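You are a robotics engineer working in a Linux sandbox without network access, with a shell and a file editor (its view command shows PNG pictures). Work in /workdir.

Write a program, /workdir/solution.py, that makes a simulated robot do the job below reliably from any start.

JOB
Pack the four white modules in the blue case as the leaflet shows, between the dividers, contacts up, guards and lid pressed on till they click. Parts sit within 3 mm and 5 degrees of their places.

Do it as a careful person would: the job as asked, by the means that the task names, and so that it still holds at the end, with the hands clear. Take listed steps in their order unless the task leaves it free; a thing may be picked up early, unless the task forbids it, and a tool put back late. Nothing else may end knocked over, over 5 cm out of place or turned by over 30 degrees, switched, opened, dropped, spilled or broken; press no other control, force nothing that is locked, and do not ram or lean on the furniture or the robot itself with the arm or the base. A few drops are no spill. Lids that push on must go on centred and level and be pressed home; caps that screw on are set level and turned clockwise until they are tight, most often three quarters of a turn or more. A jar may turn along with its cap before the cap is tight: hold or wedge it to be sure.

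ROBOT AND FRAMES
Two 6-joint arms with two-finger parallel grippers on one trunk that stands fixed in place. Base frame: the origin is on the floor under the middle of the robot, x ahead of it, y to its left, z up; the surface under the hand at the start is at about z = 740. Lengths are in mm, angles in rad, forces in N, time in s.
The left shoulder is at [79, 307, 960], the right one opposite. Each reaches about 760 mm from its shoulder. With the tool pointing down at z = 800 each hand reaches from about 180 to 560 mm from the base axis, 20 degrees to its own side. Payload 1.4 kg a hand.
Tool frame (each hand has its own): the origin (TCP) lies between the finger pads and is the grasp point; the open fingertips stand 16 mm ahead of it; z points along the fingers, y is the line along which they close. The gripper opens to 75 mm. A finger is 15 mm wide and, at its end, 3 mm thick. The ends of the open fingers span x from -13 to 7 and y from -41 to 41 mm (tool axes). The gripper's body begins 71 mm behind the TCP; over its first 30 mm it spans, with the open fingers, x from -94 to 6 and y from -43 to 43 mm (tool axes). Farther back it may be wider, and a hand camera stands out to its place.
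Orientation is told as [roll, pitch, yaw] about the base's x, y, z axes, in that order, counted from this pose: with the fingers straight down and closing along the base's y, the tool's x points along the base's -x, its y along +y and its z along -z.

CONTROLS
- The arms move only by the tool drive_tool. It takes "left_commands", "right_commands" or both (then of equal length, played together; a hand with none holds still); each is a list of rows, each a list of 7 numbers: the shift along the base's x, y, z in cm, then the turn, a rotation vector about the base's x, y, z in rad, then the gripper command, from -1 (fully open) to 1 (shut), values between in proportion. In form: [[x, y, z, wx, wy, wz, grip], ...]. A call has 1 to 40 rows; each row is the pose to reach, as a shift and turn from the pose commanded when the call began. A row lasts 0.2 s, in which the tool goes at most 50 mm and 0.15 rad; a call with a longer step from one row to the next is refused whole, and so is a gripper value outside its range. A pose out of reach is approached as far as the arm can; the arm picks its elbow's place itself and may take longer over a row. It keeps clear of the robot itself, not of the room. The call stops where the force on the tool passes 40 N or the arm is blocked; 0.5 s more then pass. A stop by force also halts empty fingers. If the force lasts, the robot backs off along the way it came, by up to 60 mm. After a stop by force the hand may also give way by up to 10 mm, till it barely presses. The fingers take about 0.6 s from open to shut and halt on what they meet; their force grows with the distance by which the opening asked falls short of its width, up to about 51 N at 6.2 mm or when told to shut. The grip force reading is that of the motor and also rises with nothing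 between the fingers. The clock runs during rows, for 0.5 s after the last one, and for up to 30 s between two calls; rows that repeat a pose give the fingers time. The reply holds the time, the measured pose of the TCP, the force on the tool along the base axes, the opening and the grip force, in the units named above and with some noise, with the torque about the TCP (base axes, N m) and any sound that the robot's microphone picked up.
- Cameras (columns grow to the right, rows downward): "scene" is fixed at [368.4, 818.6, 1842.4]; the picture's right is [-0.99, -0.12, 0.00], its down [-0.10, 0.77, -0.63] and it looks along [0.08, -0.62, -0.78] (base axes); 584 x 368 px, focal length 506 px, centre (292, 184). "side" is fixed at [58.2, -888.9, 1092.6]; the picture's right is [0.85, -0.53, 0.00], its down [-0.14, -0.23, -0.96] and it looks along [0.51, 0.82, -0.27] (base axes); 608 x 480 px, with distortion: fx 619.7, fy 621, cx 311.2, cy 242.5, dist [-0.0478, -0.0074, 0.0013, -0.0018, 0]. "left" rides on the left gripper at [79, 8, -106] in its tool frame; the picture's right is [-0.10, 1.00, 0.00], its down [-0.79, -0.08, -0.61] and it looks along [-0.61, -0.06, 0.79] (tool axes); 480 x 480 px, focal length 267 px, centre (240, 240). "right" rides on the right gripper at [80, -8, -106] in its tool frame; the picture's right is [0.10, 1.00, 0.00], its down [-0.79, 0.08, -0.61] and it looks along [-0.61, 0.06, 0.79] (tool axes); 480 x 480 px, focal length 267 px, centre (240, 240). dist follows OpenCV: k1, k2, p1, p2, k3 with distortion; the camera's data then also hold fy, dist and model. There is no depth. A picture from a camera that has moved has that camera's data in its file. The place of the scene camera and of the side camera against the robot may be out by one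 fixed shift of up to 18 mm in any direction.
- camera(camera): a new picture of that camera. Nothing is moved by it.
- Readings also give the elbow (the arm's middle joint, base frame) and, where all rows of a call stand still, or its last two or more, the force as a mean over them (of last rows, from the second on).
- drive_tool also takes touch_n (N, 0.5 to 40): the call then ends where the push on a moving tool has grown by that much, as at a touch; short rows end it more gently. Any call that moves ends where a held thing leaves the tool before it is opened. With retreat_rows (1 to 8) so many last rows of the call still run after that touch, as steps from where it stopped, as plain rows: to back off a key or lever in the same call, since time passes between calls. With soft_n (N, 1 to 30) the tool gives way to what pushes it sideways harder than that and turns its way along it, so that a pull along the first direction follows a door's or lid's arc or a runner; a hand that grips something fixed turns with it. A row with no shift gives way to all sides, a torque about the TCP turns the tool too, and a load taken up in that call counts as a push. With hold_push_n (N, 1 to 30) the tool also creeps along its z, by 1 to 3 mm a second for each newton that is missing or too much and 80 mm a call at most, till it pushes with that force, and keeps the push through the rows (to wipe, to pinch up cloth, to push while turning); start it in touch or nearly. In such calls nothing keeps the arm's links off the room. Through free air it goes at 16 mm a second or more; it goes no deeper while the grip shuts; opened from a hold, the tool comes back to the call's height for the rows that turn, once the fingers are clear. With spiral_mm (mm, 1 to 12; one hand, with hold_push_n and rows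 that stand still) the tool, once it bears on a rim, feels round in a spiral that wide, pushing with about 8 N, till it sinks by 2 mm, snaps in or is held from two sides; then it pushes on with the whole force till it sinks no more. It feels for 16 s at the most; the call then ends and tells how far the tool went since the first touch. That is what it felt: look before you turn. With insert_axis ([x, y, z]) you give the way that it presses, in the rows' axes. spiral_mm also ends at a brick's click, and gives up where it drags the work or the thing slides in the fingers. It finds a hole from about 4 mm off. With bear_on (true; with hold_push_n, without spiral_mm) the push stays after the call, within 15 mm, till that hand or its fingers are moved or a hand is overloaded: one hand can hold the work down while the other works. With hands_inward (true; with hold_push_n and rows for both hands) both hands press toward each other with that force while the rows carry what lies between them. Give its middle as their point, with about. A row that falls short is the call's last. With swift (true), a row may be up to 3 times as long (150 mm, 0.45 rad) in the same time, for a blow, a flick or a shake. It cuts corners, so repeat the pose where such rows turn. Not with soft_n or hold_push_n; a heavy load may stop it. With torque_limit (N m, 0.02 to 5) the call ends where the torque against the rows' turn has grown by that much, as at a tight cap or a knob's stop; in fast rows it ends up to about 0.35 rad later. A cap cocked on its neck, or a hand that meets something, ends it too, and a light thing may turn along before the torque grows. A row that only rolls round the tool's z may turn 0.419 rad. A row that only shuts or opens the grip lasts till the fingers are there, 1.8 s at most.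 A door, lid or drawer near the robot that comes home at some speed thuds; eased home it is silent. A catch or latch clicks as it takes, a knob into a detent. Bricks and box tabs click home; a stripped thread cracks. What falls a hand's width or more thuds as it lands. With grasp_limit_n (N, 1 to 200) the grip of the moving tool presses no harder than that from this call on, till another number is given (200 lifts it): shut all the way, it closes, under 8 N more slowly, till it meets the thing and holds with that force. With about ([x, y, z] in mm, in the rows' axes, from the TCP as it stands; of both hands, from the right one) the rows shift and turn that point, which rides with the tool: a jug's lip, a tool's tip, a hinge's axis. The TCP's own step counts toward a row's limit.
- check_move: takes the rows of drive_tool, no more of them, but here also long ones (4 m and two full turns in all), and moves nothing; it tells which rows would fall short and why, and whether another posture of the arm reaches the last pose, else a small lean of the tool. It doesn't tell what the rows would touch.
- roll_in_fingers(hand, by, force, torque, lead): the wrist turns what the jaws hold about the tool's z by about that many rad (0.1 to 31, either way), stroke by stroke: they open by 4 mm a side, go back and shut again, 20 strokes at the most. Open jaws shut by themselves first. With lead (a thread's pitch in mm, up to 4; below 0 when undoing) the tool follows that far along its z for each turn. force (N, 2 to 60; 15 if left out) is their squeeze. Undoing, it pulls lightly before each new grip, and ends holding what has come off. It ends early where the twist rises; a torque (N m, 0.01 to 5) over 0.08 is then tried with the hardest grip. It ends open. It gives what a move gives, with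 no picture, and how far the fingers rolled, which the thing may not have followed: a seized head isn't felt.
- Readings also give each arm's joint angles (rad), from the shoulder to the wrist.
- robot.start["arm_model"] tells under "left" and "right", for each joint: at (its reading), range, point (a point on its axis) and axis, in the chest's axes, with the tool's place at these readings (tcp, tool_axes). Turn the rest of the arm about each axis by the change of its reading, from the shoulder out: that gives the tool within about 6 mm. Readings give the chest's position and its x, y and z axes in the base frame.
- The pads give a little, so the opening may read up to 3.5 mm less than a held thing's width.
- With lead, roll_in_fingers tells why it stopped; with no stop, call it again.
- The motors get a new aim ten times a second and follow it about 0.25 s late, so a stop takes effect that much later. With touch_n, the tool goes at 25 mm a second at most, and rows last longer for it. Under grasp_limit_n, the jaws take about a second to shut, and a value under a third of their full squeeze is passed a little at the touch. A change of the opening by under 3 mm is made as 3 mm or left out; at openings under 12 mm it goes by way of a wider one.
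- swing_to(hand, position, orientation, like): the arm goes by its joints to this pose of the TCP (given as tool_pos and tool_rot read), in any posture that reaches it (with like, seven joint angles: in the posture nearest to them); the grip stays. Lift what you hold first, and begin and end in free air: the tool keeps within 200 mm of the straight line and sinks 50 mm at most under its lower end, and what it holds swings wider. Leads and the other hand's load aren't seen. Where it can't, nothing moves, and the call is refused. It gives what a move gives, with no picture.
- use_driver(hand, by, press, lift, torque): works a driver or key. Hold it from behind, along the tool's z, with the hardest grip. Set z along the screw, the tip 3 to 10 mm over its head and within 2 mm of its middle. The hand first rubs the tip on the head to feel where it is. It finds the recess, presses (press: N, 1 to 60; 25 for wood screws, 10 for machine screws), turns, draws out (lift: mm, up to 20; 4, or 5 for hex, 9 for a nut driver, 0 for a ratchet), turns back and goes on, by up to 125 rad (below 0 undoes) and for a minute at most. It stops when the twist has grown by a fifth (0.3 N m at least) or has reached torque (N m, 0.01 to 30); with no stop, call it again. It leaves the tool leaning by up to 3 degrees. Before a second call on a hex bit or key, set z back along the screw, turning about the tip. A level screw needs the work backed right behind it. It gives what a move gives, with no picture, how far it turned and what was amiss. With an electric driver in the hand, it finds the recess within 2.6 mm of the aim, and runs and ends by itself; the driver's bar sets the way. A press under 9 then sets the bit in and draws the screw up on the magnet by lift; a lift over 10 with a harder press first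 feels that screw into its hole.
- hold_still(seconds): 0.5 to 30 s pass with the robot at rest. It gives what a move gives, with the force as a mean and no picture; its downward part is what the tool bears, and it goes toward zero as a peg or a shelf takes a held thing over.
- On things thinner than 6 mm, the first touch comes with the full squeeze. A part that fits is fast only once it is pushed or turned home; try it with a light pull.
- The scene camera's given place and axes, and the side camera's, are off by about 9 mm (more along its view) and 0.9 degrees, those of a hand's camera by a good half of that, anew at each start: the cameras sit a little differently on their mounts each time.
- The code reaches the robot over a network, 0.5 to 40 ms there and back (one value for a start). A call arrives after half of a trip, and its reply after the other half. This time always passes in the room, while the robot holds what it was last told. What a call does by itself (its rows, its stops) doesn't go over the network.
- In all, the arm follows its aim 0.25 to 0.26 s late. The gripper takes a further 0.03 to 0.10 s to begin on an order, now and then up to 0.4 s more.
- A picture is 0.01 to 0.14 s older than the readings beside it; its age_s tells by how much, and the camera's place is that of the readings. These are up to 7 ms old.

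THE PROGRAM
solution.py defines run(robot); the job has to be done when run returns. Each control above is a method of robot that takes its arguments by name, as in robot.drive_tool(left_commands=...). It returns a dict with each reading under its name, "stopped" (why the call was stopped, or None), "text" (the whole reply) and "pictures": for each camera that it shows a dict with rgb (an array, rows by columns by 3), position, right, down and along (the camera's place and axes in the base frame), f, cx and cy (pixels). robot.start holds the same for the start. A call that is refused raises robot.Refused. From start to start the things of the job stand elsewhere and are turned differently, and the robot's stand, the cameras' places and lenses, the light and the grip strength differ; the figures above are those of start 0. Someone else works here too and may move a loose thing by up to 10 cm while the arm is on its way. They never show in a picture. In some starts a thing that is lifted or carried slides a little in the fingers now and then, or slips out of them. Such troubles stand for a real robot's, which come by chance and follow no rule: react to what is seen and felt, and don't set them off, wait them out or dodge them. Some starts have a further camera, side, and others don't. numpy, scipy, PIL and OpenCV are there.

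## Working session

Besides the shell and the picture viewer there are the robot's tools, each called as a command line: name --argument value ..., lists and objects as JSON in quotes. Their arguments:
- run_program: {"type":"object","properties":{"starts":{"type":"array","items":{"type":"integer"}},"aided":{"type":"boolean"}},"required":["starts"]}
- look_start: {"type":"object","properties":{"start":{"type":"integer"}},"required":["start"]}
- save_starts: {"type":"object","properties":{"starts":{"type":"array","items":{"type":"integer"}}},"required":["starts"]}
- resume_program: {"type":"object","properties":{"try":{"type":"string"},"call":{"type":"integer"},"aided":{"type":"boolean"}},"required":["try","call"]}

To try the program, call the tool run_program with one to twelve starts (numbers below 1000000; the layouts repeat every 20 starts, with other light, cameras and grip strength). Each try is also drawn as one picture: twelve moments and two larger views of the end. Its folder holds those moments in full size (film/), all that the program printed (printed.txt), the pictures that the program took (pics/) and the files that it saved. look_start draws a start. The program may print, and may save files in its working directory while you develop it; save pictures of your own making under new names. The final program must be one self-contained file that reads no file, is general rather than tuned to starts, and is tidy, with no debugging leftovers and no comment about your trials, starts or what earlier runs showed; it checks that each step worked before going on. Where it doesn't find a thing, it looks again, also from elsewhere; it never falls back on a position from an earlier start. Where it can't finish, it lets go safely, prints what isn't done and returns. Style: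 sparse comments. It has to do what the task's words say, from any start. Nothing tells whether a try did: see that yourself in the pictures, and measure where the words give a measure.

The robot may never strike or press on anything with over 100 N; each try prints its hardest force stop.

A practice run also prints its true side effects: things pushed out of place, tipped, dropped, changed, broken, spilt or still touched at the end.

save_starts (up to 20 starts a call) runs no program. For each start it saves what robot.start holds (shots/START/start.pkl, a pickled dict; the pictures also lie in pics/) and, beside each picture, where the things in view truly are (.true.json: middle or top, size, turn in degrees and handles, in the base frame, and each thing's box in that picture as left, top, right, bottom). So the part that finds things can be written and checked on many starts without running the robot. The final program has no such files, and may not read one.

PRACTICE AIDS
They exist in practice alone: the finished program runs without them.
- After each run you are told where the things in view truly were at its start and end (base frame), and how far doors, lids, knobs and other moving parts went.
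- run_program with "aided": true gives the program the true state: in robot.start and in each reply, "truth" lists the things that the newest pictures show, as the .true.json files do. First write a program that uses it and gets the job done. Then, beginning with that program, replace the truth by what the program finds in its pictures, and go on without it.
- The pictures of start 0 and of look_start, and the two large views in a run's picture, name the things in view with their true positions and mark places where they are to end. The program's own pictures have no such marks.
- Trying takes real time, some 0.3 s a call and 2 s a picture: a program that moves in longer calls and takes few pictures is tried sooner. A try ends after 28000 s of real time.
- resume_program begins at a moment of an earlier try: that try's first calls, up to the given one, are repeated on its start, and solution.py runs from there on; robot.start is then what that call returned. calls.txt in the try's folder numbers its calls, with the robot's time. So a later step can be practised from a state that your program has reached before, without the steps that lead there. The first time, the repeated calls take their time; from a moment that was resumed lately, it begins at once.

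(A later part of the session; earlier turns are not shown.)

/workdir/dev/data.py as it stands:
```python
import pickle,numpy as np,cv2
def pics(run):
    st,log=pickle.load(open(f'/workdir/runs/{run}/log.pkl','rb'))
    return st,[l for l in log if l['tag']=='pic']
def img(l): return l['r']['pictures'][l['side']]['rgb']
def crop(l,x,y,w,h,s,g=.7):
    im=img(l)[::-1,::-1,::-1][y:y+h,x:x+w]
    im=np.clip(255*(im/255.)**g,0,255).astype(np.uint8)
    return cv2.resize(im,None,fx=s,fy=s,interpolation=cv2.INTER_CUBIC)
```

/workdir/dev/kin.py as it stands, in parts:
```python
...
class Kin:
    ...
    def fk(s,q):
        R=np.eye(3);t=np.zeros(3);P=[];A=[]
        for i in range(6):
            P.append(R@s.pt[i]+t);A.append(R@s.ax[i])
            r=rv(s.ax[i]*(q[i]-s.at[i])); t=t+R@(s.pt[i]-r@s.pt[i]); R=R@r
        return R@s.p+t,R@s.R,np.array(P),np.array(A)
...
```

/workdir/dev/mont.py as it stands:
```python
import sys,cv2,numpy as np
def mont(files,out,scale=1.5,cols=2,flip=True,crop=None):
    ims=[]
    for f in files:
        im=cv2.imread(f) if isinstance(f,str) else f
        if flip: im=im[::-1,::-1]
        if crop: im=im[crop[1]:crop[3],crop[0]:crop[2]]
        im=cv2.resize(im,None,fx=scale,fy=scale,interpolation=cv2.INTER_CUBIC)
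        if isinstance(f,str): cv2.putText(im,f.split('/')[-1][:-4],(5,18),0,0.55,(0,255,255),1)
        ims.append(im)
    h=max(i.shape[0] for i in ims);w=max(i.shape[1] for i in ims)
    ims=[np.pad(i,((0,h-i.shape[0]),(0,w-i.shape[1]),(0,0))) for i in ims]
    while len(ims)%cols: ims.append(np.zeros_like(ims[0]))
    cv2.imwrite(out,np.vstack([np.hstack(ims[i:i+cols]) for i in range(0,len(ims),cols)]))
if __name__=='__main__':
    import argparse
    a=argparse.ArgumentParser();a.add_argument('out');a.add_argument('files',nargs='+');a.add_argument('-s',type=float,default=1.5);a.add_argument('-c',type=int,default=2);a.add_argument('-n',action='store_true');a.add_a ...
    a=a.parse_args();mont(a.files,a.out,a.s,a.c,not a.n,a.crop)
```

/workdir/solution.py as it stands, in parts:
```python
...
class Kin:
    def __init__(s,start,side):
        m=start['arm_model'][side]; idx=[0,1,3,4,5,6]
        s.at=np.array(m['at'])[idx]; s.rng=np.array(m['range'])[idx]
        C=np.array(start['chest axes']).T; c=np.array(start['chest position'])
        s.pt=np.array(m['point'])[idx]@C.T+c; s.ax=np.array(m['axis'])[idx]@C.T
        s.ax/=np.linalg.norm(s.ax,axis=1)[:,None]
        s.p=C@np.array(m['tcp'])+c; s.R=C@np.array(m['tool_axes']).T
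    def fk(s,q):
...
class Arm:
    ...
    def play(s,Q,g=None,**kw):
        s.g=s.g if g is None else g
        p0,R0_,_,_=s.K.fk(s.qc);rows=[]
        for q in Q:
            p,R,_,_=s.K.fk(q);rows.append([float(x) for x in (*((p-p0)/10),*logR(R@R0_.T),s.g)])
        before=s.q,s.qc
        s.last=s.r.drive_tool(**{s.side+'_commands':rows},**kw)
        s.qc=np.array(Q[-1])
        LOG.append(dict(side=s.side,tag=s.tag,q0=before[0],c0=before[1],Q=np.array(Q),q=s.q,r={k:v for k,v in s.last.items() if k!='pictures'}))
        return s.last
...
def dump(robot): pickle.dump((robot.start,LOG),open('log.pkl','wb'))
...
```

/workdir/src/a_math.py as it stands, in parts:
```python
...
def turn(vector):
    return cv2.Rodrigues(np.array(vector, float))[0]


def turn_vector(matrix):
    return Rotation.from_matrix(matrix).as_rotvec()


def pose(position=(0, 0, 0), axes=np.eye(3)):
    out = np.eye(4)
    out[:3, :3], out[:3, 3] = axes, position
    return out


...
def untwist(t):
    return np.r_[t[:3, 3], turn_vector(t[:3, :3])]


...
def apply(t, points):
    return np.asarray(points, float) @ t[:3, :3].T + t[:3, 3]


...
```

run_program --starts '[10]' --aided true

```text
start 10: the program ran to its end; ended at 30 s after 32 calls; force stops 1, the hardest at 41 N; side effects: none; picture: runs/009_start10/film.png
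truly, at the start (base frame, mm): transit case middle [536.0, -47.0, 764.0], turned -90.0 degrees; long divider middle [545.0, 230.0, 771.0], turned -90.0 degrees; long divider middle [590.0, 230.0, 771.0], turned -90.0 degrees; cross divider middle [500.0, 230.0, 771.0], turned -90.0 degrees; white module middle [370.0, -209.0, 772.0], turned 18.0 degrees; white module middle [398.0, -298.0, 772.0], turned -8.0 degrees; white module middle [406.0, -369.0, 772.0], turned 9.0 degrees; white module middle [462.0, -471.0, 772.0], turned 13.0 degrees; contact guard middle [330.0, 61.0, 746.0], turned -3.0 degrees; contact guard middle [376.0, 148.0, 746.0], turned -28.0 degrees; contact guard middle [462.0, 130.0, 746.0], turned -22.0 degrees; contact guard middle [415.0, 294.0, 746.0], turned -46.0 degrees; case lid middle [560.0, -296.0, 773.0], turned -85.0 degrees
truly, at the end (base frame, mm): transit case middle [402.0, -49.0, 764.0], turned -102.0 degrees; long divider middle [545.0, 230.0, 771.0], turned -90.0 degrees; long divider middle [590.0, 230.0, 771.0], turned -90.0 degrees; cross divider middle [500.0, 230.0, 771.0], turned -90.0 degrees; white module middle [370.0, -209.0, 772.0], turned 18.0 degrees; white module middle [398.0, -298.0, 772.0], turned -8.0 degrees; white module middle [406.0, -369.0, 772.0], turned 9.0 degrees; white module middle [462.0, -471.0, 772.0], turned 13.0 degrees; contact guard middle [330.0, 61.0, 746.0], turned -3.0 degrees; contact guard middle [376.0, 148.0, 746.0], turned -28.0 degrees; contact guard middle [462.0, 130.0, 746.0], turned -22.0 degrees; contact guard middle [415.0, 294.0, 746.0], turned -46.0 degrees; case lid middle [560.0, -296.0, 773.0], turned -85.0 degrees
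t_tool_pos: [372.6, -46.4, 760.2]
right_tool_rot: [-0.005, 0.004, 0.0]
right_force: [0.0, 1.0, 3.1]
right_moment: [-0.05, -0.04, -0.01]
right_gripper_width: 0.0
right_finger_force: 39.2
right_joint angles: [0.62, 0.874, 0.0, 1.475, 0.799, 1.573, 0.62]
right_elbow: [240.9, -171.1, 1129.0]
right j
rest [372.6, -46.5, 760.3] cmd [371. -47. 720.] F [-0.6, 0.2, 0.6] None dq [  0. -80. -33. 119.   2.   1.]
up [373.5, -46.6, 809.1] cmd [372.4 -46.4 820.4] F [0.5, -0.2, -0.4] None dq [ -1.  21.  13. -34.   2.  -0.]
down [373.1, -46.0, 787.6] cmd [371. -47. 780.] F [0.4, 0.3, 1.0] None dq [  0. -14.  -9.  14.   3.   1.]
press [374.6, -44.2, 759.5] cmd [371. -47. 750.] F [0.9, 0.8, 8.3] None dq [  2. -14. -19.  23.   3.   1.]
press [374.3, -44.1, 757.8] cmd [371. -47. 730.] F [-2.8, -2.5, 11.7] None dq [  2. -56. -23.  69.   2.   2.]
press [374.8, -43.9, 756.0] cmd [371. -47. 710.] F [-2.9, -3.7, 20.1] None dq [  1. -90. -41. 130.   0.   1.]
press [374.5, -43.4, 753.8] cmd [371. -47. 690.] F [-2.0, -2.9, 29.0] None dq [  -1. -124.  -53.  188.   -9.   -3.]
press [373.2, -44.1, 748.4] cmd [371. -47. 670.] F [-3.6, -4.8, 34.4] None dq [  -5. -148.  -66.  250.  -19.   -8.]
press [375.8, -42.2, 758.9] cmd [371. -47. 650.] F [0.4, 0.6, 4.7] stopped in row 1 (right hand): the force on the tool passed its limit at 41 N (the readings are from after the stop); the commanded pose is now the measured one dq [ -12. -215.  -74.  324.  -39.  -18.]
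time_s: 25.1
left_tool_pos: [318.0, 107.9, 965.5]
left_tool_rot: [0.0, -0.005, -0.005]
left_force: [-0.4, 1.5, -0.5]
left_moment: [0.05, -0.01, -0.02]
left_gripper_width: 74.9
left_finger_force: 0.1
left_joint angles: [0.569, 0.326, 0.0, 1.501, 1.311, 1.574, 0.564]
left_elbow: [148.0, 244.2, 1209.8]
right_tool_pos: [375.8, -42.2, 758.9]
right_tool_rot: [0.012, 0.05, 0.005]
right_force: [0.4, 0.6, 4.7]
right_moment: [-0.05, 0.02, 0.03]
right_gripper_width: 0.0
right_finger_force: 0.2
right_joint 
rest [375.7, -42.3, 759.2] cmd [371. -47. 650.] F [0.6, -0.2, 5.3] None dq [ -12. -215.  -74.  325.  -40.  -18.]
up [375.7, -42.8, 852.7] cmd [375.6 -42.4 879. ] F [-0.6, -0.5, -0.5] None dq [ -1.  40.  41. -64.  -1.  -6.]
swing [347.3, -301.5, 899.9] cmd [ 350. -300.  900.] F [1.8, -0.8, -0.1] None dq [-5.  9. -7. 19. 12. 45.]
up [354.1, -302.9, 943.3] cmd [ 350. -300.  950.] F [0.2, -0.3, -1.4] None dq [ -5.  10.  12. -31.  12.  12.]
down [345.6, -302.7, 907.1] cmd [ 350. -300.  900.] F [-0.9, -0.2, 1.0] None dq [ -5. -22.  -0.  24.  12.  10.]
```

```bash
cd /workdir; python3 - <<'E'
import sys;sys.path.insert(0,'dev')
from kin import *
np.set_printoptions(precision=2,suppress=True,linewidth=150)
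for s in (0,7):
  d=pickle.load(open(f'shots/{s}/start.pkl','rb'))
  for side in ('left','right'):
    k=Kin(d,side)
    p,R,P,A=k.fk(np.zeros(6));print(side,p,R.round(3).tolist());print(np.c_[P,A,k.rng]) if s==0 else 0
  print(d['chest position'],d['chest axes'])
from data import *
from mont import mont
st,L=pics('008_start10')
mont([crop(l,90,100,300,220,2,.45) for l in (L[20],L[22],L[24],L[25])],'view/a.png',1,2,False)
E
```

```text
left [  63.98  133.73 1543.  ] [[1.0, 0.0, -0.0], [-0.0, -0.0, -1.0], [0.0, 1.0, 0.0]]
[[  60.12  300.08  919.      0.      0.     -1.     -2.58    3.02]
 [  80.15  300.08  959.9     0.      1.      0.     -1.54    2.06]
 [  80.07  300.06 1223.91    0.      1.      0.      0.03    3.05]
 [  20.01  300.08 1468.97    0.      1.     -0.     -1.54    1.54]
 [ -19.48  300.06 1542.98   -1.      0.     -0.      0.03    3.11]
 [  20.01  264.75 1543.01    0.      1.     -0.     -2.06    2.06]]
right [  63.96 -133.63 1542.94] [[1.0, 0.0, 0.0], [-0.0, -0.0, 1.0], [0.0, -1.0, -0.0]]
[[  59.88 -299.92  919.      0.      0.      1.     -2.58    3.02]
 [  79.92 -299.87  959.9     0.      1.      0.     -1.54    2.06]
 [  79.92 -299.9  1223.87    0.      1.     -0.      0.03    3.05]
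 [  19.9  -299.88 1468.83    0.      1.     -0.     -1.54    1.54]
 [ -19.6  -299.84 1542.87    1.     -0.      0.      0.03    3.11]
 [  19.92 -264.59 1542.93    0.      1.     -0.     -2.06    2.06]]
[-0.0, 0.1, 959.9] [[1.0, -0.0004, 0.0], [0.0004, 1.0, 0.0], [0.0, 0.0, 1.0]]
left [  64.15  133.73 1542.86] [[1.0, -0.0, -0.0], [-0.001, -0.0, -1.0], [0.0, 1.0, 0.0]]
right [  64.14 -133.62 1542.96] [[1.0, -0.0, 0.0], [-0.0, -0.0, 1.0], [-0.0, -1.0, -0.0]]
[0.1, 0.1, 960.0] [[1.0, -0.0004, 0.0], [0.0004, 1.0, 0.0], [0.0, 0.0, 1.0]]
```

View /workdir/view/a.png

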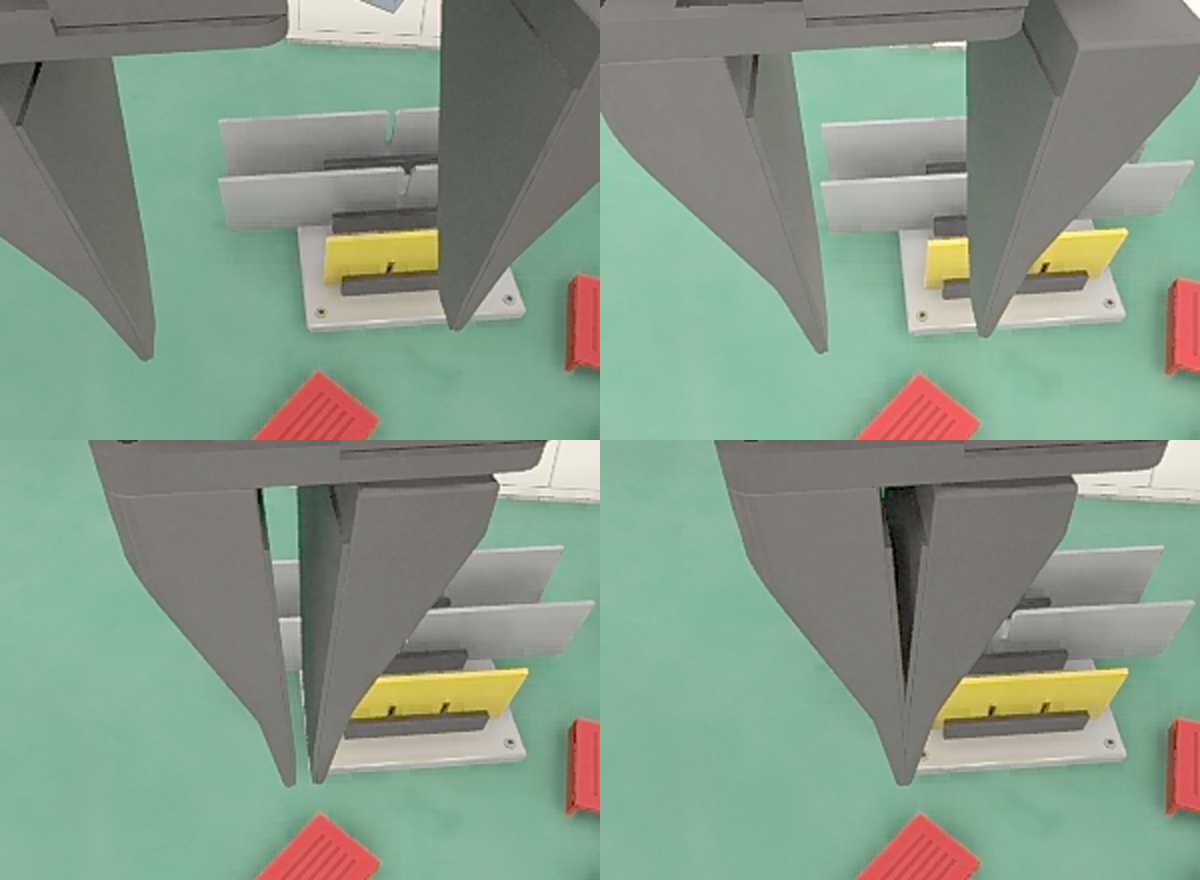

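```bash
cd /workdir; cat > src/d_arm.py <<'E'
JOINTS = [0, 1, 3, 4, 5, 6]
MASSES = np.array([1.5, 1.0, 0.5, 0.4, 0.8])
LAG = np.array([5, 24, 11, 16, 16, 14]) * 1e-3
BACKLASH = np.array([2.0, 0.5, 0.5, 1.0, 2.0, 1.2]) * 1e-3


class Linkage:
    """Geometry of one arm, taken from the robot's model and set out with all joints at zero."""

    def __init__(self, start, side):
        model = start['arm_model'][side]
        chest = pose(start['chest position'], np.array(start['chest axes']).T)
        self.limits = np.array(model['range'])[JOINTS] + (0.1, -0.1)
        self.limits[2, 0] = 0.42
        self.points = apply(chest, model['point'])[JOINTS]
        self.axes = np.array(model['axis'])[JOINTS] @ chest[:3, :3].T
        self.tip = chest @ pose(model['tcp'], np.array(model['tool_axes']).T)
        self.tip, self.points, self.axes = self.chain(-np.array(model['at'])[JOINTS])
        self.tip[:3, :3], self.axes = self.tip[:3, :3].round(), self.axes.round()
        self.base = self.points[0].copy()
        self.points[:, 1] = self.base[1]
        self.points[4:, 0], self.points[4:, 2] = self.points[5, 0], self.points[5, 2]
        self.wrist = apply(inv(self.tip), self.points[5])
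        plane = self.points[:, 2] + 1j * (self.points[:, 0] - self.base[0])
        self.shoulder, self.links = plane[1], np.diff(plane[1:5])

    def chain(self, q):
        """Tool pose, and each joint's point and axis."""
        t, points, axes = np.eye(4), [], []
        for point, axis, angle in zip(self.points, self.axes, q):
            points.append(apply(t, point))
            axes.append(t[:3, :3] @ axis)
            r = turn(axis * angle)
            t = t @ pose(point - r @ point, r)
        return t @ self.tip, np.array(points), np.array(axes)

    def solve(self, tool):
        """Joint angles for a tool pose, elbow up; None where it is out of reach."""
        wrist = apply(tool, self.wrist) - (self.base[0], self.base[1], 0)
        heading = np.arctan2(wrist[1], wrist[0])
        axes = turn((0, 0, -heading)) @ tool[:3, :3]
        pitch = np.arctan2(axes[0, 2], axes[2, 2]) % (2 * np.pi)
        upper, fore, last = self.links
        span = wrist[2] + 1j * np.hypot(*wrist[:2]) - self.shoulder - last * np.exp(1j * pitch)
        cos = (abs(span) ** 2 - abs(upper) ** 2 - abs(fore) ** 2) / (2 * abs(upper) * abs(fore))
        if abs(cos) > 1:
            return None
        elbow = np.arccos(cos) - np.angle(fore / upper)
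        shoulder = np.angle(span / (upper + fore * np.exp(1j * elbow)))
        swing = np.arccos(np.clip(axes[1, 2] * self.tip[1, 2], -1, 1))
        rest = (turn((0, pitch, 0)) @ turn(self.axes[4] * swing)).T @ axes @ self.tip[:3, :3].T
        roll = np.arctan2(rest[0, 2], rest[0, 0]) * self.axes[5, 1]
        q = np.array([heading * self.axes[0, 2], shoulder, elbow, pitch - shoulder - elbow, swing, roll])
        return q if (q > self.limits[:, 0]).all() and (q < self.limits[:, 1]).all() else None

    def slopes(self, q, point):
        """Motion of a point that rides with the tool, and the tool's turn, for each joint."""
        _, points, axes = self.chain(q)
        return np.vstack([np.cross(axes, point - points).T, axes.T])

    def load(self, q):
        """Torque of the arm's own weight about each joint, N m."""
        tool, points, axes = self.chain(q)
        centres = [points[1:3].mean(0), points[2:4].mean(0), points[3], points[4], apply(tool, (-30, 0, -100))]
        return np.array([np.cross(MASSES[max(j - 1, 0):] @ (centres[max(j - 1, 0):] - points[j]), (0, 0, -9.81e-3))
                         @ axes[j] for j in range(6)])


class Drive:
    """Moves an arm by its joints, and learns how far each of them trails its command."""

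    def __init__(self, robot, side):
        self.robot, self.side, self.linkage = robot, side, Linkage(robot.start, side)
        self.grip, self.slack = -1.0, np.zeros(6)
        self.q = np.array(robot.start[side + '_joint angles'])[JOINTS]
        self.read(robot.start)
        self.command = self.q.copy()
        self.trail = np.c_[np.zeros(6), LAG, np.zeros(6), np.zeros(6)]
        self.doubt = np.array([np.diag(np.array([0.015, 0.4 * lag, 0.002, 0.002]) ** 2) for lag in LAG])
        self.kick = np.full((6, 2), 1.25)

    def read(self, reply):
        side = self.side
        q = np.array(reply[side + '_joint angles'])[JOINTS]
        tool = self.linkage.chain(q)[0]
        axes = Rotation.from_euler('xyz', reply[side + '_tool_rot']).as_matrix() @ DOWN
        scale = np.repeat([0.1, 4e-4], 3)
        error = np.r_[reply[side + '_tool_pos'] - tool[:3, 3], turn_vector(axes @ tool[:3, :3].T)] / scale
        slopes = self.linkage.slopes(q, tool[:3, 3]) / scale[:, None]
        q = q + np.linalg.solve(slopes.T @ slopes + np.eye(6) / 3e-4 ** 2, slopes.T @ error)
        self.slack = np.clip(self.slack - (q - self.q), -BACKLASH, BACKLASH)
        self.q, self.reply, self.width = q, reply, reply[side + '_gripper_width']

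    def features(self, q, ways):
        load = self.linkage.load(q) - (0, 10, 5, 0, 0, 0)
        return np.c_[np.ones(6), ways, load, ways * load * (0, 1, 1, 0, 0, 0)]

    def lead(self, q, ways):
        """Command that leaves the joints at q when they arrive moving these ways (0: at rest)."""
        return q + (self.features(q, ways) * self.trail).sum(1)

    def play(self, commands, grip=None, **options):
        self.grip = self.grip if grip is None else grip
        origin = last = self.linkage.chain(self.command)[0]
        rows, before = [], self.command
        for command in commands:
            step = untwist(inv(last) @ self.linkage.chain(command)[0])
            count = int(max(norm(step[:3]) / 42, norm(step[3:]) / 0.13, np.abs(command - before).max() / 0.13)) + 1
            for q in np.linspace(before, command, count + 1)[1:]:
                last = self.linkage.chain(q)[0]
                rows.append((q, last))
            before = command
        for first in range(0, len(rows), 40):
            part = [[*((t[:3, 3] - origin[:3, 3]) / 10).tolist(), *turn_vector(t[:3, :3] @ origin[:3, :3].T).tolist(),
                     float(self.grip)] for _, t in rows[first:first + 40]]
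            self.command, origin = rows[first + len(part) - 1]
            self.read(self.robot.drive_tool(**{self.side + '_commands': part}, **options))
            if self.reply['stopped']:
                self.command = self.q.copy()
                self.doubt[:, 0, 0] += 0.015 ** 2
                return False
        return True

    def follow(self, path, free=True, **options):
        """Runs through joint poses; in free air the landing refines what is known of the friction."""
        path = np.array([self.q, *path])
        steps = np.diff(path, axis=0)
        ways, run, commands = np.zeros(6), np.zeros(6), []
        for k, step in enumerate(steps):
            ahead = path[min(k + 3, len(steps))] - path[k]
            now = np.where(np.abs(ahead) > 0.002, np.sign(np.where(np.abs(step) > 0.002, step, ahead)), ways)
            if (now != ways).any():
                commands.append(self.lead(path[k], now))
            run = np.where(now == ways, run, 0) + np.abs(step)
            ways = now
            commands.append(self.lead(path[k + 1], ways))
        done = self.play(commands + commands[-1:], **options)
        if done and free:
            features = self.features(self.q, ways)
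            self.doubt[:, 0, 0] += (0.002 * np.minimum(np.abs(steps).sum(), 1)) ** 2
            for j in np.flatnonzero((run > 0.015) & ((self.q - path[0]) * ways > 0.005)):
                gain = self.doubt[j] @ features[j] / (features[j] @ self.doubt[j] @ features[j] + 0.002 ** 2)
                self.trail[j] += gain * (self.command[j] - self.q[j] - features[j] @ self.trail[j])
                self.doubt[j] -= np.outer(gain, features[j] @ self.doubt[j])
        return done

    def nudge(self, change):
        """Small steps of single joints: a short pulse beyond their friction, then rest."""
        ways, before = np.sign(change), self.q
        rest = self.lead(before, np.zeros(6))
        rows, sides = np.arange(6), (ways > 0).astype(int)
        pulse = (self.lead(before, ways) - rest) * self.kick[rows, sides] + 1.5 * change
        self.play([rest, rest + pulse, rest])
        short = np.abs(change) - (self.q - before) * ways
        self.kick[rows, sides] += np.where(ways, np.clip(1.2 * short / self.trail[:, 1], -0.25, 0.25), 0)
        self.kick = np.clip(self.kick, 0.6, 3)
E
cat > dev/build.py <<'E'
import sys,glob
parts=[open(f).read().strip('\n') for f in sorted(glob.glob('/workdir/src/*.py')) if len(sys.argv)<3 or f.split('/')[-1][0] in sys.argv[2]]
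if len(sys.argv)>1 and sys.argv[1]!='-': parts+=[open(f'/workdir/dev/{n}').read() for n in sys.argv[1].split(',')]
open('/workdir/solution.py','w').write('\n\n\n'.join(parts).rstrip('\n')+'\n')
E
cat > dev/x1.py <<'E'
import pickle
LOG=[]
def run(robot):
    try: main(robot)
    finally: pickle.dump((robot.start,LOG),open('log.pkl','wb'))
def tool(p,yaw=0,lean=0): return pose(p,turn((0,0,yaw))@turn((0,-lean,0))@DOWN)
def go(A,t,n=1):
    q=A.linkage.solve(t)
    if q is None: print('no',t[:3,3]);return
    q0=A.q;A.follow(np.linspace(A.q,q,n+1)[1:]);LOG.append(dict(tag='go',side=A.side,q0=q0,goal=q,q=A.q,c=A.command,trail=A.trail.copy()));return q
def pic(robot,A,side):
    A.play([A.command]);LOG.append(dict(tag='pic',side=side,q=A.q,r=robot.camera(camera=side),reply=A.reply))
def main(robot):
    L,R=Drive(robot,'left'),Drive(robot,'right')
    rng=np.random.default_rng(1)
    go(L,tool((280,400,950)))
    for A,s in((R,-1),(L,1)):
        for k in range(9):
            p=np.array([rng.uniform(300,400),s*rng.uniform(-30,30),rng.uniform(850,880)]);ln=rng.uniform(.1,.4)
            go(A,tool((rng.uniform(300,420),s*rng.uniform(150,450),900),rng.uniform(-.5,.5),.2))
            go(A,tool(p+[0,0,35],0,ln))
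            t=tool(p,0,ln);q=go(A,t,3)
            if q is None: continue
            pt=t[:3,3]-[0,0,60];loc=apply(inv(t),pt)
            for it in range(10):
                now=A.linkage.chain(A.q)[0];e=np.r_[(pt-apply(now,loc))[:2],turn_vector(t[:3,:3]@now[:3,:3].T)[2]]
                if norm(e[:2])<.35 and abs(e[2])<.003: break
                J=A.linkage.slopes(A.q,pt)[[0,1,5]][:,3:]
                d=np.r_[0,0,0,np.linalg.solve(J,e)];d[np.abs(d)<[1,1,1,.0008,.0008,.002]]=0
                q0=A.q;kick=A.kick.copy();A.nudge(d);LOG.append(dict(tag='nudge',side=A.side,q0=q0,d=d,q=A.q,kick=kick,trail=A.trail.copy(),e=e,it=it))
            q=A.q.copy();q[1]+=.02;q0=A.q;A.follow([q],free=False);LOG.append(dict(tag='drop',side=A.side,q0=q0,q=A.q,it=it,e=e))
        go(A,tool((280,s*400,950)))
    if robot.start['right_tool_pos'][0]>0:
        go(R,tool((380,-130,900),np.pi/2,1.15),4)
        for yaw,g in((0,-1),(0,1),(-np.pi/2,1),(-np.pi/2,-1),(-2.4,-1),(.8,-1)):
            L.grip=g;go(L,tool((380,60,840),yaw),3);pic(robot,R,'right')
E
python3 dev/build.py x1.py ad; python3 - <<'E'
import pickle,time
exec(open('/workdir/solution.py').read())
np.set_printoptions(precision=3,suppress=True,linewidth=150)
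st=pickle.load(open('/workdir/shots/3/start.pkl','rb'))
class R: start=st
for side in('left','right'):
    A=Drive(R,side);K=A.linkage
    print(A.q,st[side+'_joint angles'],K.chain(A.q)[0][:3,3],st[side+'_tool_pos'],K.load(A.q))
    q=A.q+[.3,.2,-.3,.1,.3,-.7];print(K.solve(K.chain(q)[0])-q)
    t=time.time()
    for i in range(100):K.solve(K.chain(A.q)[0])
    print(time.time()-t)
print(K.solve(tool((380,-130,900),np.pi/2,1.15)),K.load(K.solve(tool((380,0,860),0,.1))))
E
```

```text
[-0.299  0.121  1.764  1.272  1.583 -0.288] [-0.3, 0.122, 0.0, 1.765, 1.272, 1.583, -0.288] [301.901 389.912 963.642] [302.0, 389.9, 963.9] [ 0.     6.385  5.302 -0.128 -0.037  0.001]
[-0.  0. -0.  0.  0. -0.]
0.01603078842163086
[0.213 0.15  1.515 1.478 1.561 0.206] [0.213, 0.15, 0.0, 1.515, 1.478, 1.56, 0.206] [ 317.348 -233.422 1017.464] [317.6, -233.6, 1017.6] [ 0.     6.614  5.277 -0.109  0.028 -0.001]Traceback (most recent call last):
  File "<stdin>", line 9, in <module>
TypeError: unsupported operand type(s) for -: 'NoneType' and 'float'
```

```bash
cd /workdir; sed -i 's/+ (0.1, -0.1)/+ (0.07, -0.07)/' src/d_arm.py; python3 dev/build.py x1.py ad; python3 - <<'E'
import pickle,time
exec(open('/workdir/solution.py').read())
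np.set_printoptions(precision=3,suppress=True,linewidth=150)
st=pickle.load(open('/workdir/shots/3/start.pkl','rb'))
class R: start=st
A=Drive(R,'right');K=A.linkage
q=A.q+[.3,.2,-.3,-.4,.3,-.7];print(K.solve(K.chain(q)[0])-q)
print(K.solve(tool((380,-130,900),np.pi/2,1.15)),K.load(K.solve(tool((380,0,860),0,.1))))
for y in (-130,-80,-30):
  for yaw in (1.57,1.3,1.):print(y,yaw,K.solve(tool((330,y,880),yaw,1.1)))
K=Linkage(st,'left')
for yaw in (0,-1.57,-2.4,.8): print(K.solve(tool((380,60,840),yaw)))
E
```

```text
[ 0.  0.  0. -0.  0.  0.]
[ 0.112  0.271  2.102  0.524  0.435 -1.301] [ 0.    11.644  5.381  0.022  0.038  0.   ]
-130 1.57 [ 0.153  0.128  2.35   0.371  0.494 -1.241]
-130 1.3 [ 0.194 -0.045  2.613 -0.149  0.649 -0.735]
-130 1.0 [ 0.3   -0.165  2.797 -0.473  0.959 -0.365]
-80 1.57 [ 0.327  0.13   2.391  0.057  0.567 -0.927]
-80 1.3 [ 0.388  0.011  2.604 -0.351  0.789 -0.53 ]
-80 1.0 [ 0.509 -0.07   2.742 -0.578  1.137 -0.238]
-30 1.57 [ 0.483  0.185  2.365 -0.149  0.662 -0.712]
-30 1.3 [ 0.555  0.099  2.54  -0.462  0.922 -0.396]
-30 1.0 [ 0.679  0.043  2.644 -0.624  1.286 -0.15 ]
[0.583 0.728 1.392 1.022 1.571 0.583]
[ 0.726  0.696  1.446  0.999  1.571 -0.844]
[ 0.754  0.574  1.651  0.917  1.571 -1.646]
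[0.537 0.622 1.571 0.948 1.571 1.337]
```

```bash
cd /workdir; sed -i 's/tool((380,-130,900),np.pi\/2,1.15)/tool((380,-125,920),np.pi\/2,1.25)/' dev/x1.py; python3 dev/build.py x1.py ad
```

```text
(no output)
```

run_program --starts '[2]'

```text
start 2: the program crashed; ended at 256 s after 175 calls; force stops 0; side effects: none; picture: runs/010_start2/film.png
truly, at the start (base frame, mm): transit case middle [594.0, -58.0, 764.0], turned -102.0 degrees; long divider middle [595.0, 230.0, 771.0], turned -90.0 degrees; long divider middle [640.0, 230.0, 771.0], turned -90.0 degrees; cross divider middle [550.0, 230.0, 771.0], turned -90.0 degrees; white module middle [392.0, -204.0, 772.0], turned 10.0 degrees; white module middle [483.0, -273.0, 772.0], turned 7.0 degrees; white module middle [483.0, -360.0, 772.0], turned -168.0 degrees; white module middle [373.0, -436.0, 772.0], turned -1.0 degrees; contact guard middle [466.0, 48.0, 746.0], turned 1.0 degrees; contact guard middle [368.0, 85.0, 746.0], turned 7.0 degrees; contact guard middle [431.0, 217.0, 746.0], turned -20.0 degrees; contact guard middle [419.0, 302.0, 746.0], turned 19.0 degrees; case lid middle [625.0, -330.0, 773.0], turned -92.0 degrees
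truly, at the end (base frame, mm): transit case middle [594.0, -58.0, 764.0], turned -102.0 degrees; long divider middle [595.0, 230.0, 771.0], turned -90.0 degrees; long divider middle [640.0, 230.0, 771.0], turned -90.0 degrees; cross divider middle [550.0, 230.0, 771.0], turned -90.0 degrees; white module middle [392.0, -204.0, 772.0], turned 10.0 degrees; white module middle [483.0, -273.0, 772.0], turned 7.0 degrees; white module middle [483.0, -360.0, 772.0], turned -168.0 degrees; white module middle [373.0, -436.0, 772.0], turned -1.0 degrees; contact guard middle [466.0, 48.0, 746.0], turned 1.0 degrees; contact guard middle [368.0, 85.0, 746.0], turned 7.0 degrees; contact guard middle [431.0, 217.0, 746.0], turned -20.0 degrees; contact guard middle [419.0, 302.0, 746.0], turned 19.0 degrees; case lid middle [625.0, -330.0, 773.0], turned -92.0 degrees
Traceback (most recent call last):
  File "solution.py", line 217, in run
    try: main(robot)
         ~~~~^^^^^^^
  File "solution.py", line 245, in main
    go(A,tool((280,s*400,950)))
    ~~^^^^^^^^^^^^^^^^^^^^^^^^^
  File "solution.py", line 223, in go
    q0=A.q;A.follow(np.linspace(A.q,q,n+1)[1:]);LOG.append(dict(tag='go',side=A.side,q0=q0,goal=q,q=A.q,c=A.command,trail=A.trail.copy()));return q
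           ~~~~~~~~^^^^^^^^^^^^^^^^^^^^^^^^^^^^
  File "solution.py", line 192, in follow
    done = self.play(commands + commands[-1:], **options)
  File "solution.py", line 172, in play
    self.read(self.robot.drive_tool(**{self.side + '_commands': part}, **options))
              ~~~~~~~~~~~~~~~~~~~~~^^^^^^^^^^^^^^^^^^^^^^^^^^^^^^^^^^^^^^^^^^^^^^
Refused: row 2 steps farther than a row can; nothing moved
```

```bash
cd /workdir; cat > dev/an3.py <<'E'
import pickle,sys,numpy as np
np.set_printoptions(precision=1,suppress=True,linewidth=170)
st,L=pickle.load(open(sys.argv[1]+'/log.pkl','rb'))
for l in L:
    if l['side']!=sys.argv[2]: continue
    if l['tag']=='go': print('go   err',(l['q']-l['goal'])*1e3,'move',((l['goal']-l['q0'])*1e3).round())
    if l['tag']=='nudge': print('   n want',l['d'][3:]*1e3,'got',(l['q']-l['q0'])*1e3,'kick',l['kick'][[3,4,5],(l['d'][3:]>0)*1]*10)
    if l['tag']=='drop': print('drop',(l['q']-l['q0'])*1e3,l['it'],l['e'][:2])
print([l for l in L if l['tag']=='go' and l['side']==sys.argv[2]][-1]['trail'].T*1e3)
E
python3 dev/an3.py runs/010_start2 right | head -100
```

```text
go   err [-1.  -1.6 -5.1  5.6 -5.6  3.1] move [-217. -217.  501. -479.  -37. -532.]
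go   err [  6.8   9.9   8.7 -14.4   5.8  -8.4] move [ 701.  343. -365.  -59.  322.  982.]
go   err [ 1.2  0.8  6.5 -1.7 -1.5  7.4] move [  -7.   36.   72. -113.   -6.    8.]
   n want [-7.3  3.8 -6.8] got [ 0.7 -0.8 -0.5 -5.9  3.5 -1.8] kick [12.5 12.5 12.5]
   n want [ 0.   1.5 -4.7] got [-0.5 -0.2 -0.5  3.4  1.6 -5.4] kick [13.6 12.8 15. ]
   n want [-2.9 -1.1  0. ] got [-0.3  0.2 -0.8  1.7  0.1 -0.1] kick [13.6 12.5 14.5]
   n want [-3.7 -1.8  0. ] got [-0.   0.3  0.3  1.4 -0.   0.2] kick [16.1 13.7 14.5]
   n want [-5.7 -1.8  0. ] got [-0.3 -0.1 -0.1 -4.6 -1.4  0.1] kick [18.6 15.4 14.5]
   n want [-1.  -1.1  0. ] got [ 0.  -0.1  0.1 -7.2 -0.3 -0.1] kick [19.5 15.8 14.5]
   n want [6.1 0.  0. ] got [-0.4  0.2 -0.2 12.1  0.1  0.4] kick [12.5 16.5 14.5]
   n want [-6.  -1.5  0. ] got [-0.  -0.2 -0.4 -1.6 -1.5 -0.2] kick [17.  16.5 14.5]
   n want [-3.6  0.   0. ] got [ 0.4 -0.  -0.1  3.1  0.1 -0.2] kick [19.5 16.5 14.5]
   n want [-6.5  0.   0. ] got [-0.4 -0.7  0.3 -2.9 -0.1  0.2] kick [22.  16.5 14.5]
drop [ 0.9 21.1 -0.1  1.1  1.   0.1] 9 [1.5 1.3]
go   err [-2.8 -3.4 -3.3 10.5  2.5  6.1] move [-622. -296.  159.  191. -295. -870.]
go   err [ 4.  -0.2 -1.7  5.1  1.7  4.8] move [ 667.  312. -352.   11.  260.  917.]
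go   err [  0.1  -0.3  -4.1   7.8   4.5 -11.5] move [  -4.   43.   83. -129.   -2.   -5.]
   n want [-2.2 -4.3 11.5] got [ -0.   -0.6  -0.3 -15.2  -8.6   7.2] kick [24.5 16.5 12.5]
   n want [13.5  4.3  4.3] got [-0.3  0.1  0.1  1.3  2.1  3.3] kick [10.  12.7 15. ]
   n want [12.   1.6  0. ] got [-0.1 -0.2 -0.2  3.8  2.2  0.3] kick [12.5 14.8 14.5]
   n want [ 8.6 -0.9  0. ] got [-0.2 -0.1  0.1  3.2 -1.  -0.5] kick [15.  14.  14.5]
   n want [5.3 0.  0. ] got [ 0.5  0.1 -0.2 -0.1  0.1  0.1] kick [17.5 13.9 14.5]
   n want [5.6 0.  0. ] got [-0.8 -0.  -0.3 10.7  0.4 -0. ] kick [20.  13.9 14.5]
   n want [-4.8 -1.3  0. ] got [ 0.  -0.1  0.5 -8.6 -0.3 -0. ] kick [22.  13.9 14.5]
   n want [ 3.2 -1.   0. ] got [-0.2  0.2 -0.   2.1 -1.3  0.1] kick [17.5 14.9 14.5]
drop [ 0.2 16.  -0.  -0.3 -0.4 -0.4] 8 [-0.2 -0.2]
go   err [-2.8 -6.9  8.2 -4.8 -0.4 -0.4] move [-570. -496.  421.   82. -235. -793.]
go   err [ 2.2  2.5  0.3  0.6  2.2 -4.5] move [ 570.  496. -603.  160.  160.  806.]
go   err [ 2.3 -3.1  3.3 -6.1 -3.3  6.2] move [  -2.   35.   85. -124.   -2.    5.]
   n want [ 3.8  7.7 -4.6] got [-0.2 -0.7 -0.5  5.2  5.2 -6.8] kick [18.6 14.2 14.5]
   n want [0.  2.1 2.1] got [-0.  -0.2 -0.  -0.   2.1  5.3] kick [19.5 16.6 15.6]
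   n want [ 0.   0.  -3.3] got [ 0.4  0.1  0.   0.2  0.3 -3.9] kick [19.5 14.5 13.1]
drop [ 0.6 23.  -0.2 -0.1 -0.5 -1.5] 3 [0.2 0.1]
go   err [-4.2  3.  -3.9 -2.5  0.6 -5.5] move [-876. -350.  281.    2. -131. -640.]
go   err [ 4.5  2.7 -4.2  7.6 -0.5  7.7] move [ 933.  161. -265.   51.  261.  676.]
go   err [ 2.7  1.3 -2.1  0.2  2.4 -6.2] move [  -5.   31.  100. -136.    1.   -8.]
   n want [2.2 2.6 7.8] got [ 0.1 -1.3 -0.   0.1  2.2  6.8] kick [17.2 16.7 13.6]
   n want [2.8 0.  0. ] got [-0.1 -0.1  0.4  1.5 -0.3  0.1] kick [19.4 14.5 12.7]
drop [ 0.2 13.8 -0.1 -0.  -0.2 -0.2] 2 [-0.1 -0.3]
go   err [-4.6 -1.6  1.6 -2.8  0.  -6.8] move [-1135.  -216.   182.    87.  -372. -1201.]
go   err [ 3.4 -1.   7.4 -1.8 -0.1  0.6] move [1026.  223. -304.  175.  164. 1130.]
go   err [ 3.1  0.3 -0.5 -1.9  0.1  6.9] move [  -3.   38.   82. -124.    0.   -1.]
   n want [ 2.6  5.3 -4.3] got [ 1.8 -1.7 -0.1  6.5  5.3 -0.9] kick [20.7 17.1 12.7]
   n want [-2.8  3.2  0. ] got [ 0.3  0.   0.2 -4.8  4.  -0. ] kick [19.5 17.2 15.1]
   n want [1.7 0.  0. ] got [-1.8  0.5 -0.9  6.  -0.4  0.3] kick [18.2 14.5 15.1]
   n want [-3.5 -3.  -3.3] got [-0.6 -0.  -0.3 -5.3 -5.1 -6.7] kick [17.5 14.5 15.1]
   n want [2.2 1.1 2.8] got [ 0.2 -0.3 -0.3  6.7  0.7  6.5] kick [15.7 16.4 14.3]
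   n want [-4.   0.  -3.5] got [ 0.5 -0.4 -0.6 -5.3  0.5 -2. ] kick [15.7 12.5 12.8]
   n want [2.3 1.  0. ] got [-0.5  0.4  0.4  3.4  2.2 -0.1] kick [13.2 16.8 13.8]
   n want [-1.8 -2.1  0. ] got [ 0.5 -0.3 -0.1 -1.3 -4.1  0.1] kick [14.4 12.5 13.8]
   n want [0.  2.8 0. ] got [-0.4 -0.  -0.   0.   1.8 -0.2] kick [14.9 15.7 13.8]
drop [ 0.3 17.8 -0.1  0.2  0.4  0. ] 9 [ 0.1 -0.1]
go   err [ 5.5 -3.8 -1.8 -2.8  1.8 10.6] move [ -928.  -549.   517.   -65.  -195. -1269.]
go   err [ 1.5 -0.5  1.9 -1.2  0.9 -3.3] move [  918.   823. -1123.   313.   259.  1243.]
go   err [ 0.2 -2.1  6.9 -0.7  1.6  4.4] move [  -2.   14.  114. -128.   -1.    3.]
   n want [-5.9 -1.2 -4.2] got [-2.1 -1.7  0.  -4.2 -4.4 -7.3] kick [14.9 10.6 13.8]
   n want [-1.1 -1.4  0. ] got [-0.2  0.  -0.5 -1.6 -2.1 -0.8] kick [16.7  8.1 11.8]
drop [-1.7 12.7  0.8 -1.4 -0.3  0.1] 2 [-0.2 -0.1]
go   err [ -5.3  -2.8  -1.1  -1.4  -6.5 -10.9] move [-1019.  -620.   767.  -182.  -140.  -655.]
go   err [ 3.2 -4.3  2.   1.9 -0.1  8.6] move [1063.  436. -651.  243.  168.  703.]
go   err [ 2.7  0.5 -1.   0.6  3.4 -4.7] move [  -3.   26.  103. -129.    0.   -9.]
   n want [0.  2.1 6.5] got [-0.5 -0.4 -0.5 -1.1  4.9  3.7] kick [16.2 16.7 11.8]
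   n want [ 2.5 -3.9  2.4] got [-0.1 -0.3  0.1  3.4  0.3  5.1] kick [12.1  7.4 13.7]
   n want [-1.  -4.5 -2.8] got [-0.1  0.  -0.2 -0.3 -0.2 -4. ] kick [16.2  9.9 11.8]
   n want [ 0.  -4.5  0. ] got [-0.   0.4 -1.6  1.8 -2.3 -1.4] kick [16.9 12.4 10.9]
   n want [ 0.  -2.3  2.5] got [-0.1  0.1  0.1  0.2 -3.1  1.3] kick [16.9 14.6 11.9]
   n want [-1.  0.  0.] got [ 0.1 -0.  -0.2 -0.1 -0.   0. ] kick [16.9 13.8 10.9]
drop [ 0.4 23.4  0.4  0.   0.1 -0.1] 6 [0.3 0.1]
go   err [-5.1  4.2 -8.3  1.5 -3.5 -6.6] move [-559. -338.  370.  -38.  -61. -132.]
go   err [  1.2   7.8 -10.8   7.6  -5.6   6.1] move [ 460.  356. -567.  251.  -18.   46.]
go   err [ 1.5  0.4  3.1 -2.6  9.3 -6.2] move [  -1.   10.  121. -135.    6.   -6.]
   n want [-1.  -6.3  7.3] got [-0.2 -1.4  0.9 -3.5 -2.6  5.1] kick [17.8 13.8 12.7]
   n want [ 2.1 -4.   2.1] got [ 0.  -0.2  0.   2.  -0.5  0.1] kick [11.1 16.3 14.3]
   n want [ 0.  -3.5  2.1] got [-0.1  0.1 -0.   0.1 -1.5  4.6] kick [15.3 18.8 15.8]
   n want [ 0.  -2.2 -2.6] got [ 0.4  0.3 -0.3 -0.6 -1.2 -2.4] kick [15.3 20.7 10.9]
drop [ 0.  20.7  0.9 -0.1  0.1 -0.3] 4 [-0.2 -0.1]
go   err [ 4.1  2.3  1.  -1.4  4.2  1.5] move [-221. -540.  642. -190.  -39. -366.]
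go   err [-5.1 -6.4 10.7 -2.6  7.   0.5] move [ 213.  410. -623.  214.   85.  353.]
go   err [-3.5 -1.8  0.6 -1.3 -2.1  4.8] move [   5.   30.   93. -124.   -7.   -1.]
   n want [ 1.1 -5.  -7. ] got [-1.7 -1.  -0.1  1.1 -4.9 -4.8] kick [11.2 21.8 11. ]
   n want [ 0.  -3.6 -3.3] got [-1.8 -0.4 -0.2 -1.  -7.  -5.9] kick [15.3 21.9 12.6]
   n want [1.8 0.  0. ] got [-0.2 -0.  -0.3  0.6  0.1 -0. ] kick [11.2 19.4 10.7]
   n want [1.5 0.  0. ] got [-0.1  0.1 -0.2  6.1 -0.3  0.4] kick [12.5 19.4 10.7]
   n want [-4.4  0.   0. ] got [-1.   0.1 -0.  -2.3 -1.3 -0.5] kick [15.3 19.4 10.7]
   n want [-2.2 -0.9  0. ] got [ 0.4 -0.1  0.1 -2.  -3.6  0.1] kick [17.6 19.4 10.7]
   n want [0.  3.5 0. ] got [-0.7 -0.1 -0.1  0.   0.7  0.1] kick [17.9 14.2 10.7]
drop [ 0.2 17.6  1.  -1.1 -0.  -0.1] 7 [ 0.3 -0.2]
go   err [ 0.3  3.8 -4.2  1.1 -1.9  1.8] move [-1056.  -576.   472.   275.  -137. -1044.]
[[-3.  -4.3 -1.1 -1.5  0.7 -3.8]
 [ 0.1 20.9 13.7 11.3 11.5 16.7]
 [ 0.  -0.5 -0.6  0.4 -0.   0. ]
 [ 0.   1.4 -0.6  0.   0.   0. ]]
```

```bash
cd /workdir; python3 - <<'E'
s=open('src/d_arm.py').read()
a=s.index("        origin = last = self.linkage");b=s.index("        for first in range(0, len(rows), 40)")
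s=s[:a]+'''        rows, pending = [(self.command, self.linkage.chain(self.command)[0])], list(commands)
        while pending:
            (before, last), tool = rows[-1], self.linkage.chain(pending[0])[0]
            step = untwist(inv(last) @ tool)
            excess = max(norm(step[:3]) / 46, norm(step[3:]) / 0.14, np.abs(pending[0] - before).max() / 0.14)
            if excess > 1:
                pending.insert(0, before + (pending[0] - before) / np.ceil(excess))
            else:
                rows.append((pending.pop(0), tool))
        origin = rows.pop(0)[1]
'''+s[b:]
open('src/d_arm.py','w').write(s)
s=open('dev/x1.py').read()
s=s.replace("for A,s in((R,-1),(L,1)):","for A,s in():")
open('dev/x1.py','w').write(s)
E
python3 dev/build.py x1.py ad
```

```text
(no output)
```

run_program --starts '[2]' --aided true

```text
start 2: the program ran to its end; ended at 29 s after 20 calls; force stops 0; side effects: none; picture: runs/011_start2/film.png
truly, at the start (base frame, mm): transit case middle [594.0, -58.0, 764.0], turned -102.0 degrees; long divider middle [595.0, 230.0, 771.0], turned -90.0 degrees; long divider middle [640.0, 230.0, 771.0], turned -90.0 degrees; cross divider middle [550.0, 230.0, 771.0], turned -90.0 degrees; white module middle [392.0, -204.0, 772.0], turned 10.0 degrees; white module middle [483.0, -273.0, 772.0], turned 7.0 degrees; white module middle [483.0, -360.0, 772.0], turned -168.0 degrees; white module middle [373.0, -436.0, 772.0], turned -1.0 degrees; contact guard middle [466.0, 48.0, 746.0], turned 1.0 degrees; contact guard middle [368.0, 85.0, 746.0], turned 7.0 degrees; contact guard middle [431.0, 217.0, 746.0], turned -20.0 degrees; contact guard middle [419.0, 302.0, 746.0], turned 19.0 degrees; case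 lid middle [625.0, -330.0, 773.0], turned -92.0 degrees
truly, at the end (base frame, mm): transit case middle [594.0, -58.0, 764.0], turned -102.0 degrees; long divider middle [595.0, 230.0, 771.0], turned -90.0 degrees; long divider middle [640.0, 230.0, 771.0], turned -90.0 degrees; cross divider middle [550.0, 230.0, 771.0], turned -90.0 degrees; white module middle [392.0, -204.0, 772.0], turned 10.0 degrees; white module middle [483.0, -273.0, 772.0], turned 7.0 degrees; white module middle [483.0, -360.0, 772.0], turned -168.0 degrees; white module middle [373.0, -436.0, 772.0], turned -1.0 degrees; contact guard middle [466.0, 48.0, 746.0], turned 1.0 degrees; contact guard middle [368.0, 85.0, 746.0], turned 7.0 degrees; contact guard middle [431.0, 217.0, 746.0], turned -20.0 degrees; contact guard middle [419.0, 302.0, 746.0], turned 19.0 degrees; case lid middle [625.0, -330.0, 773.0], turned -92.0 degrees
```

```bash
cd /workdir; python3 - <<'E'
import sys;sys.path.insert(0,'dev')
from data import *
from mont import mont
st,L=pics('011_start2')
mont([crop(l,0,60,480,420,1.1,.45) for l in L],'view/a.png',1,3,False)
E
```

```text
(no output)
```

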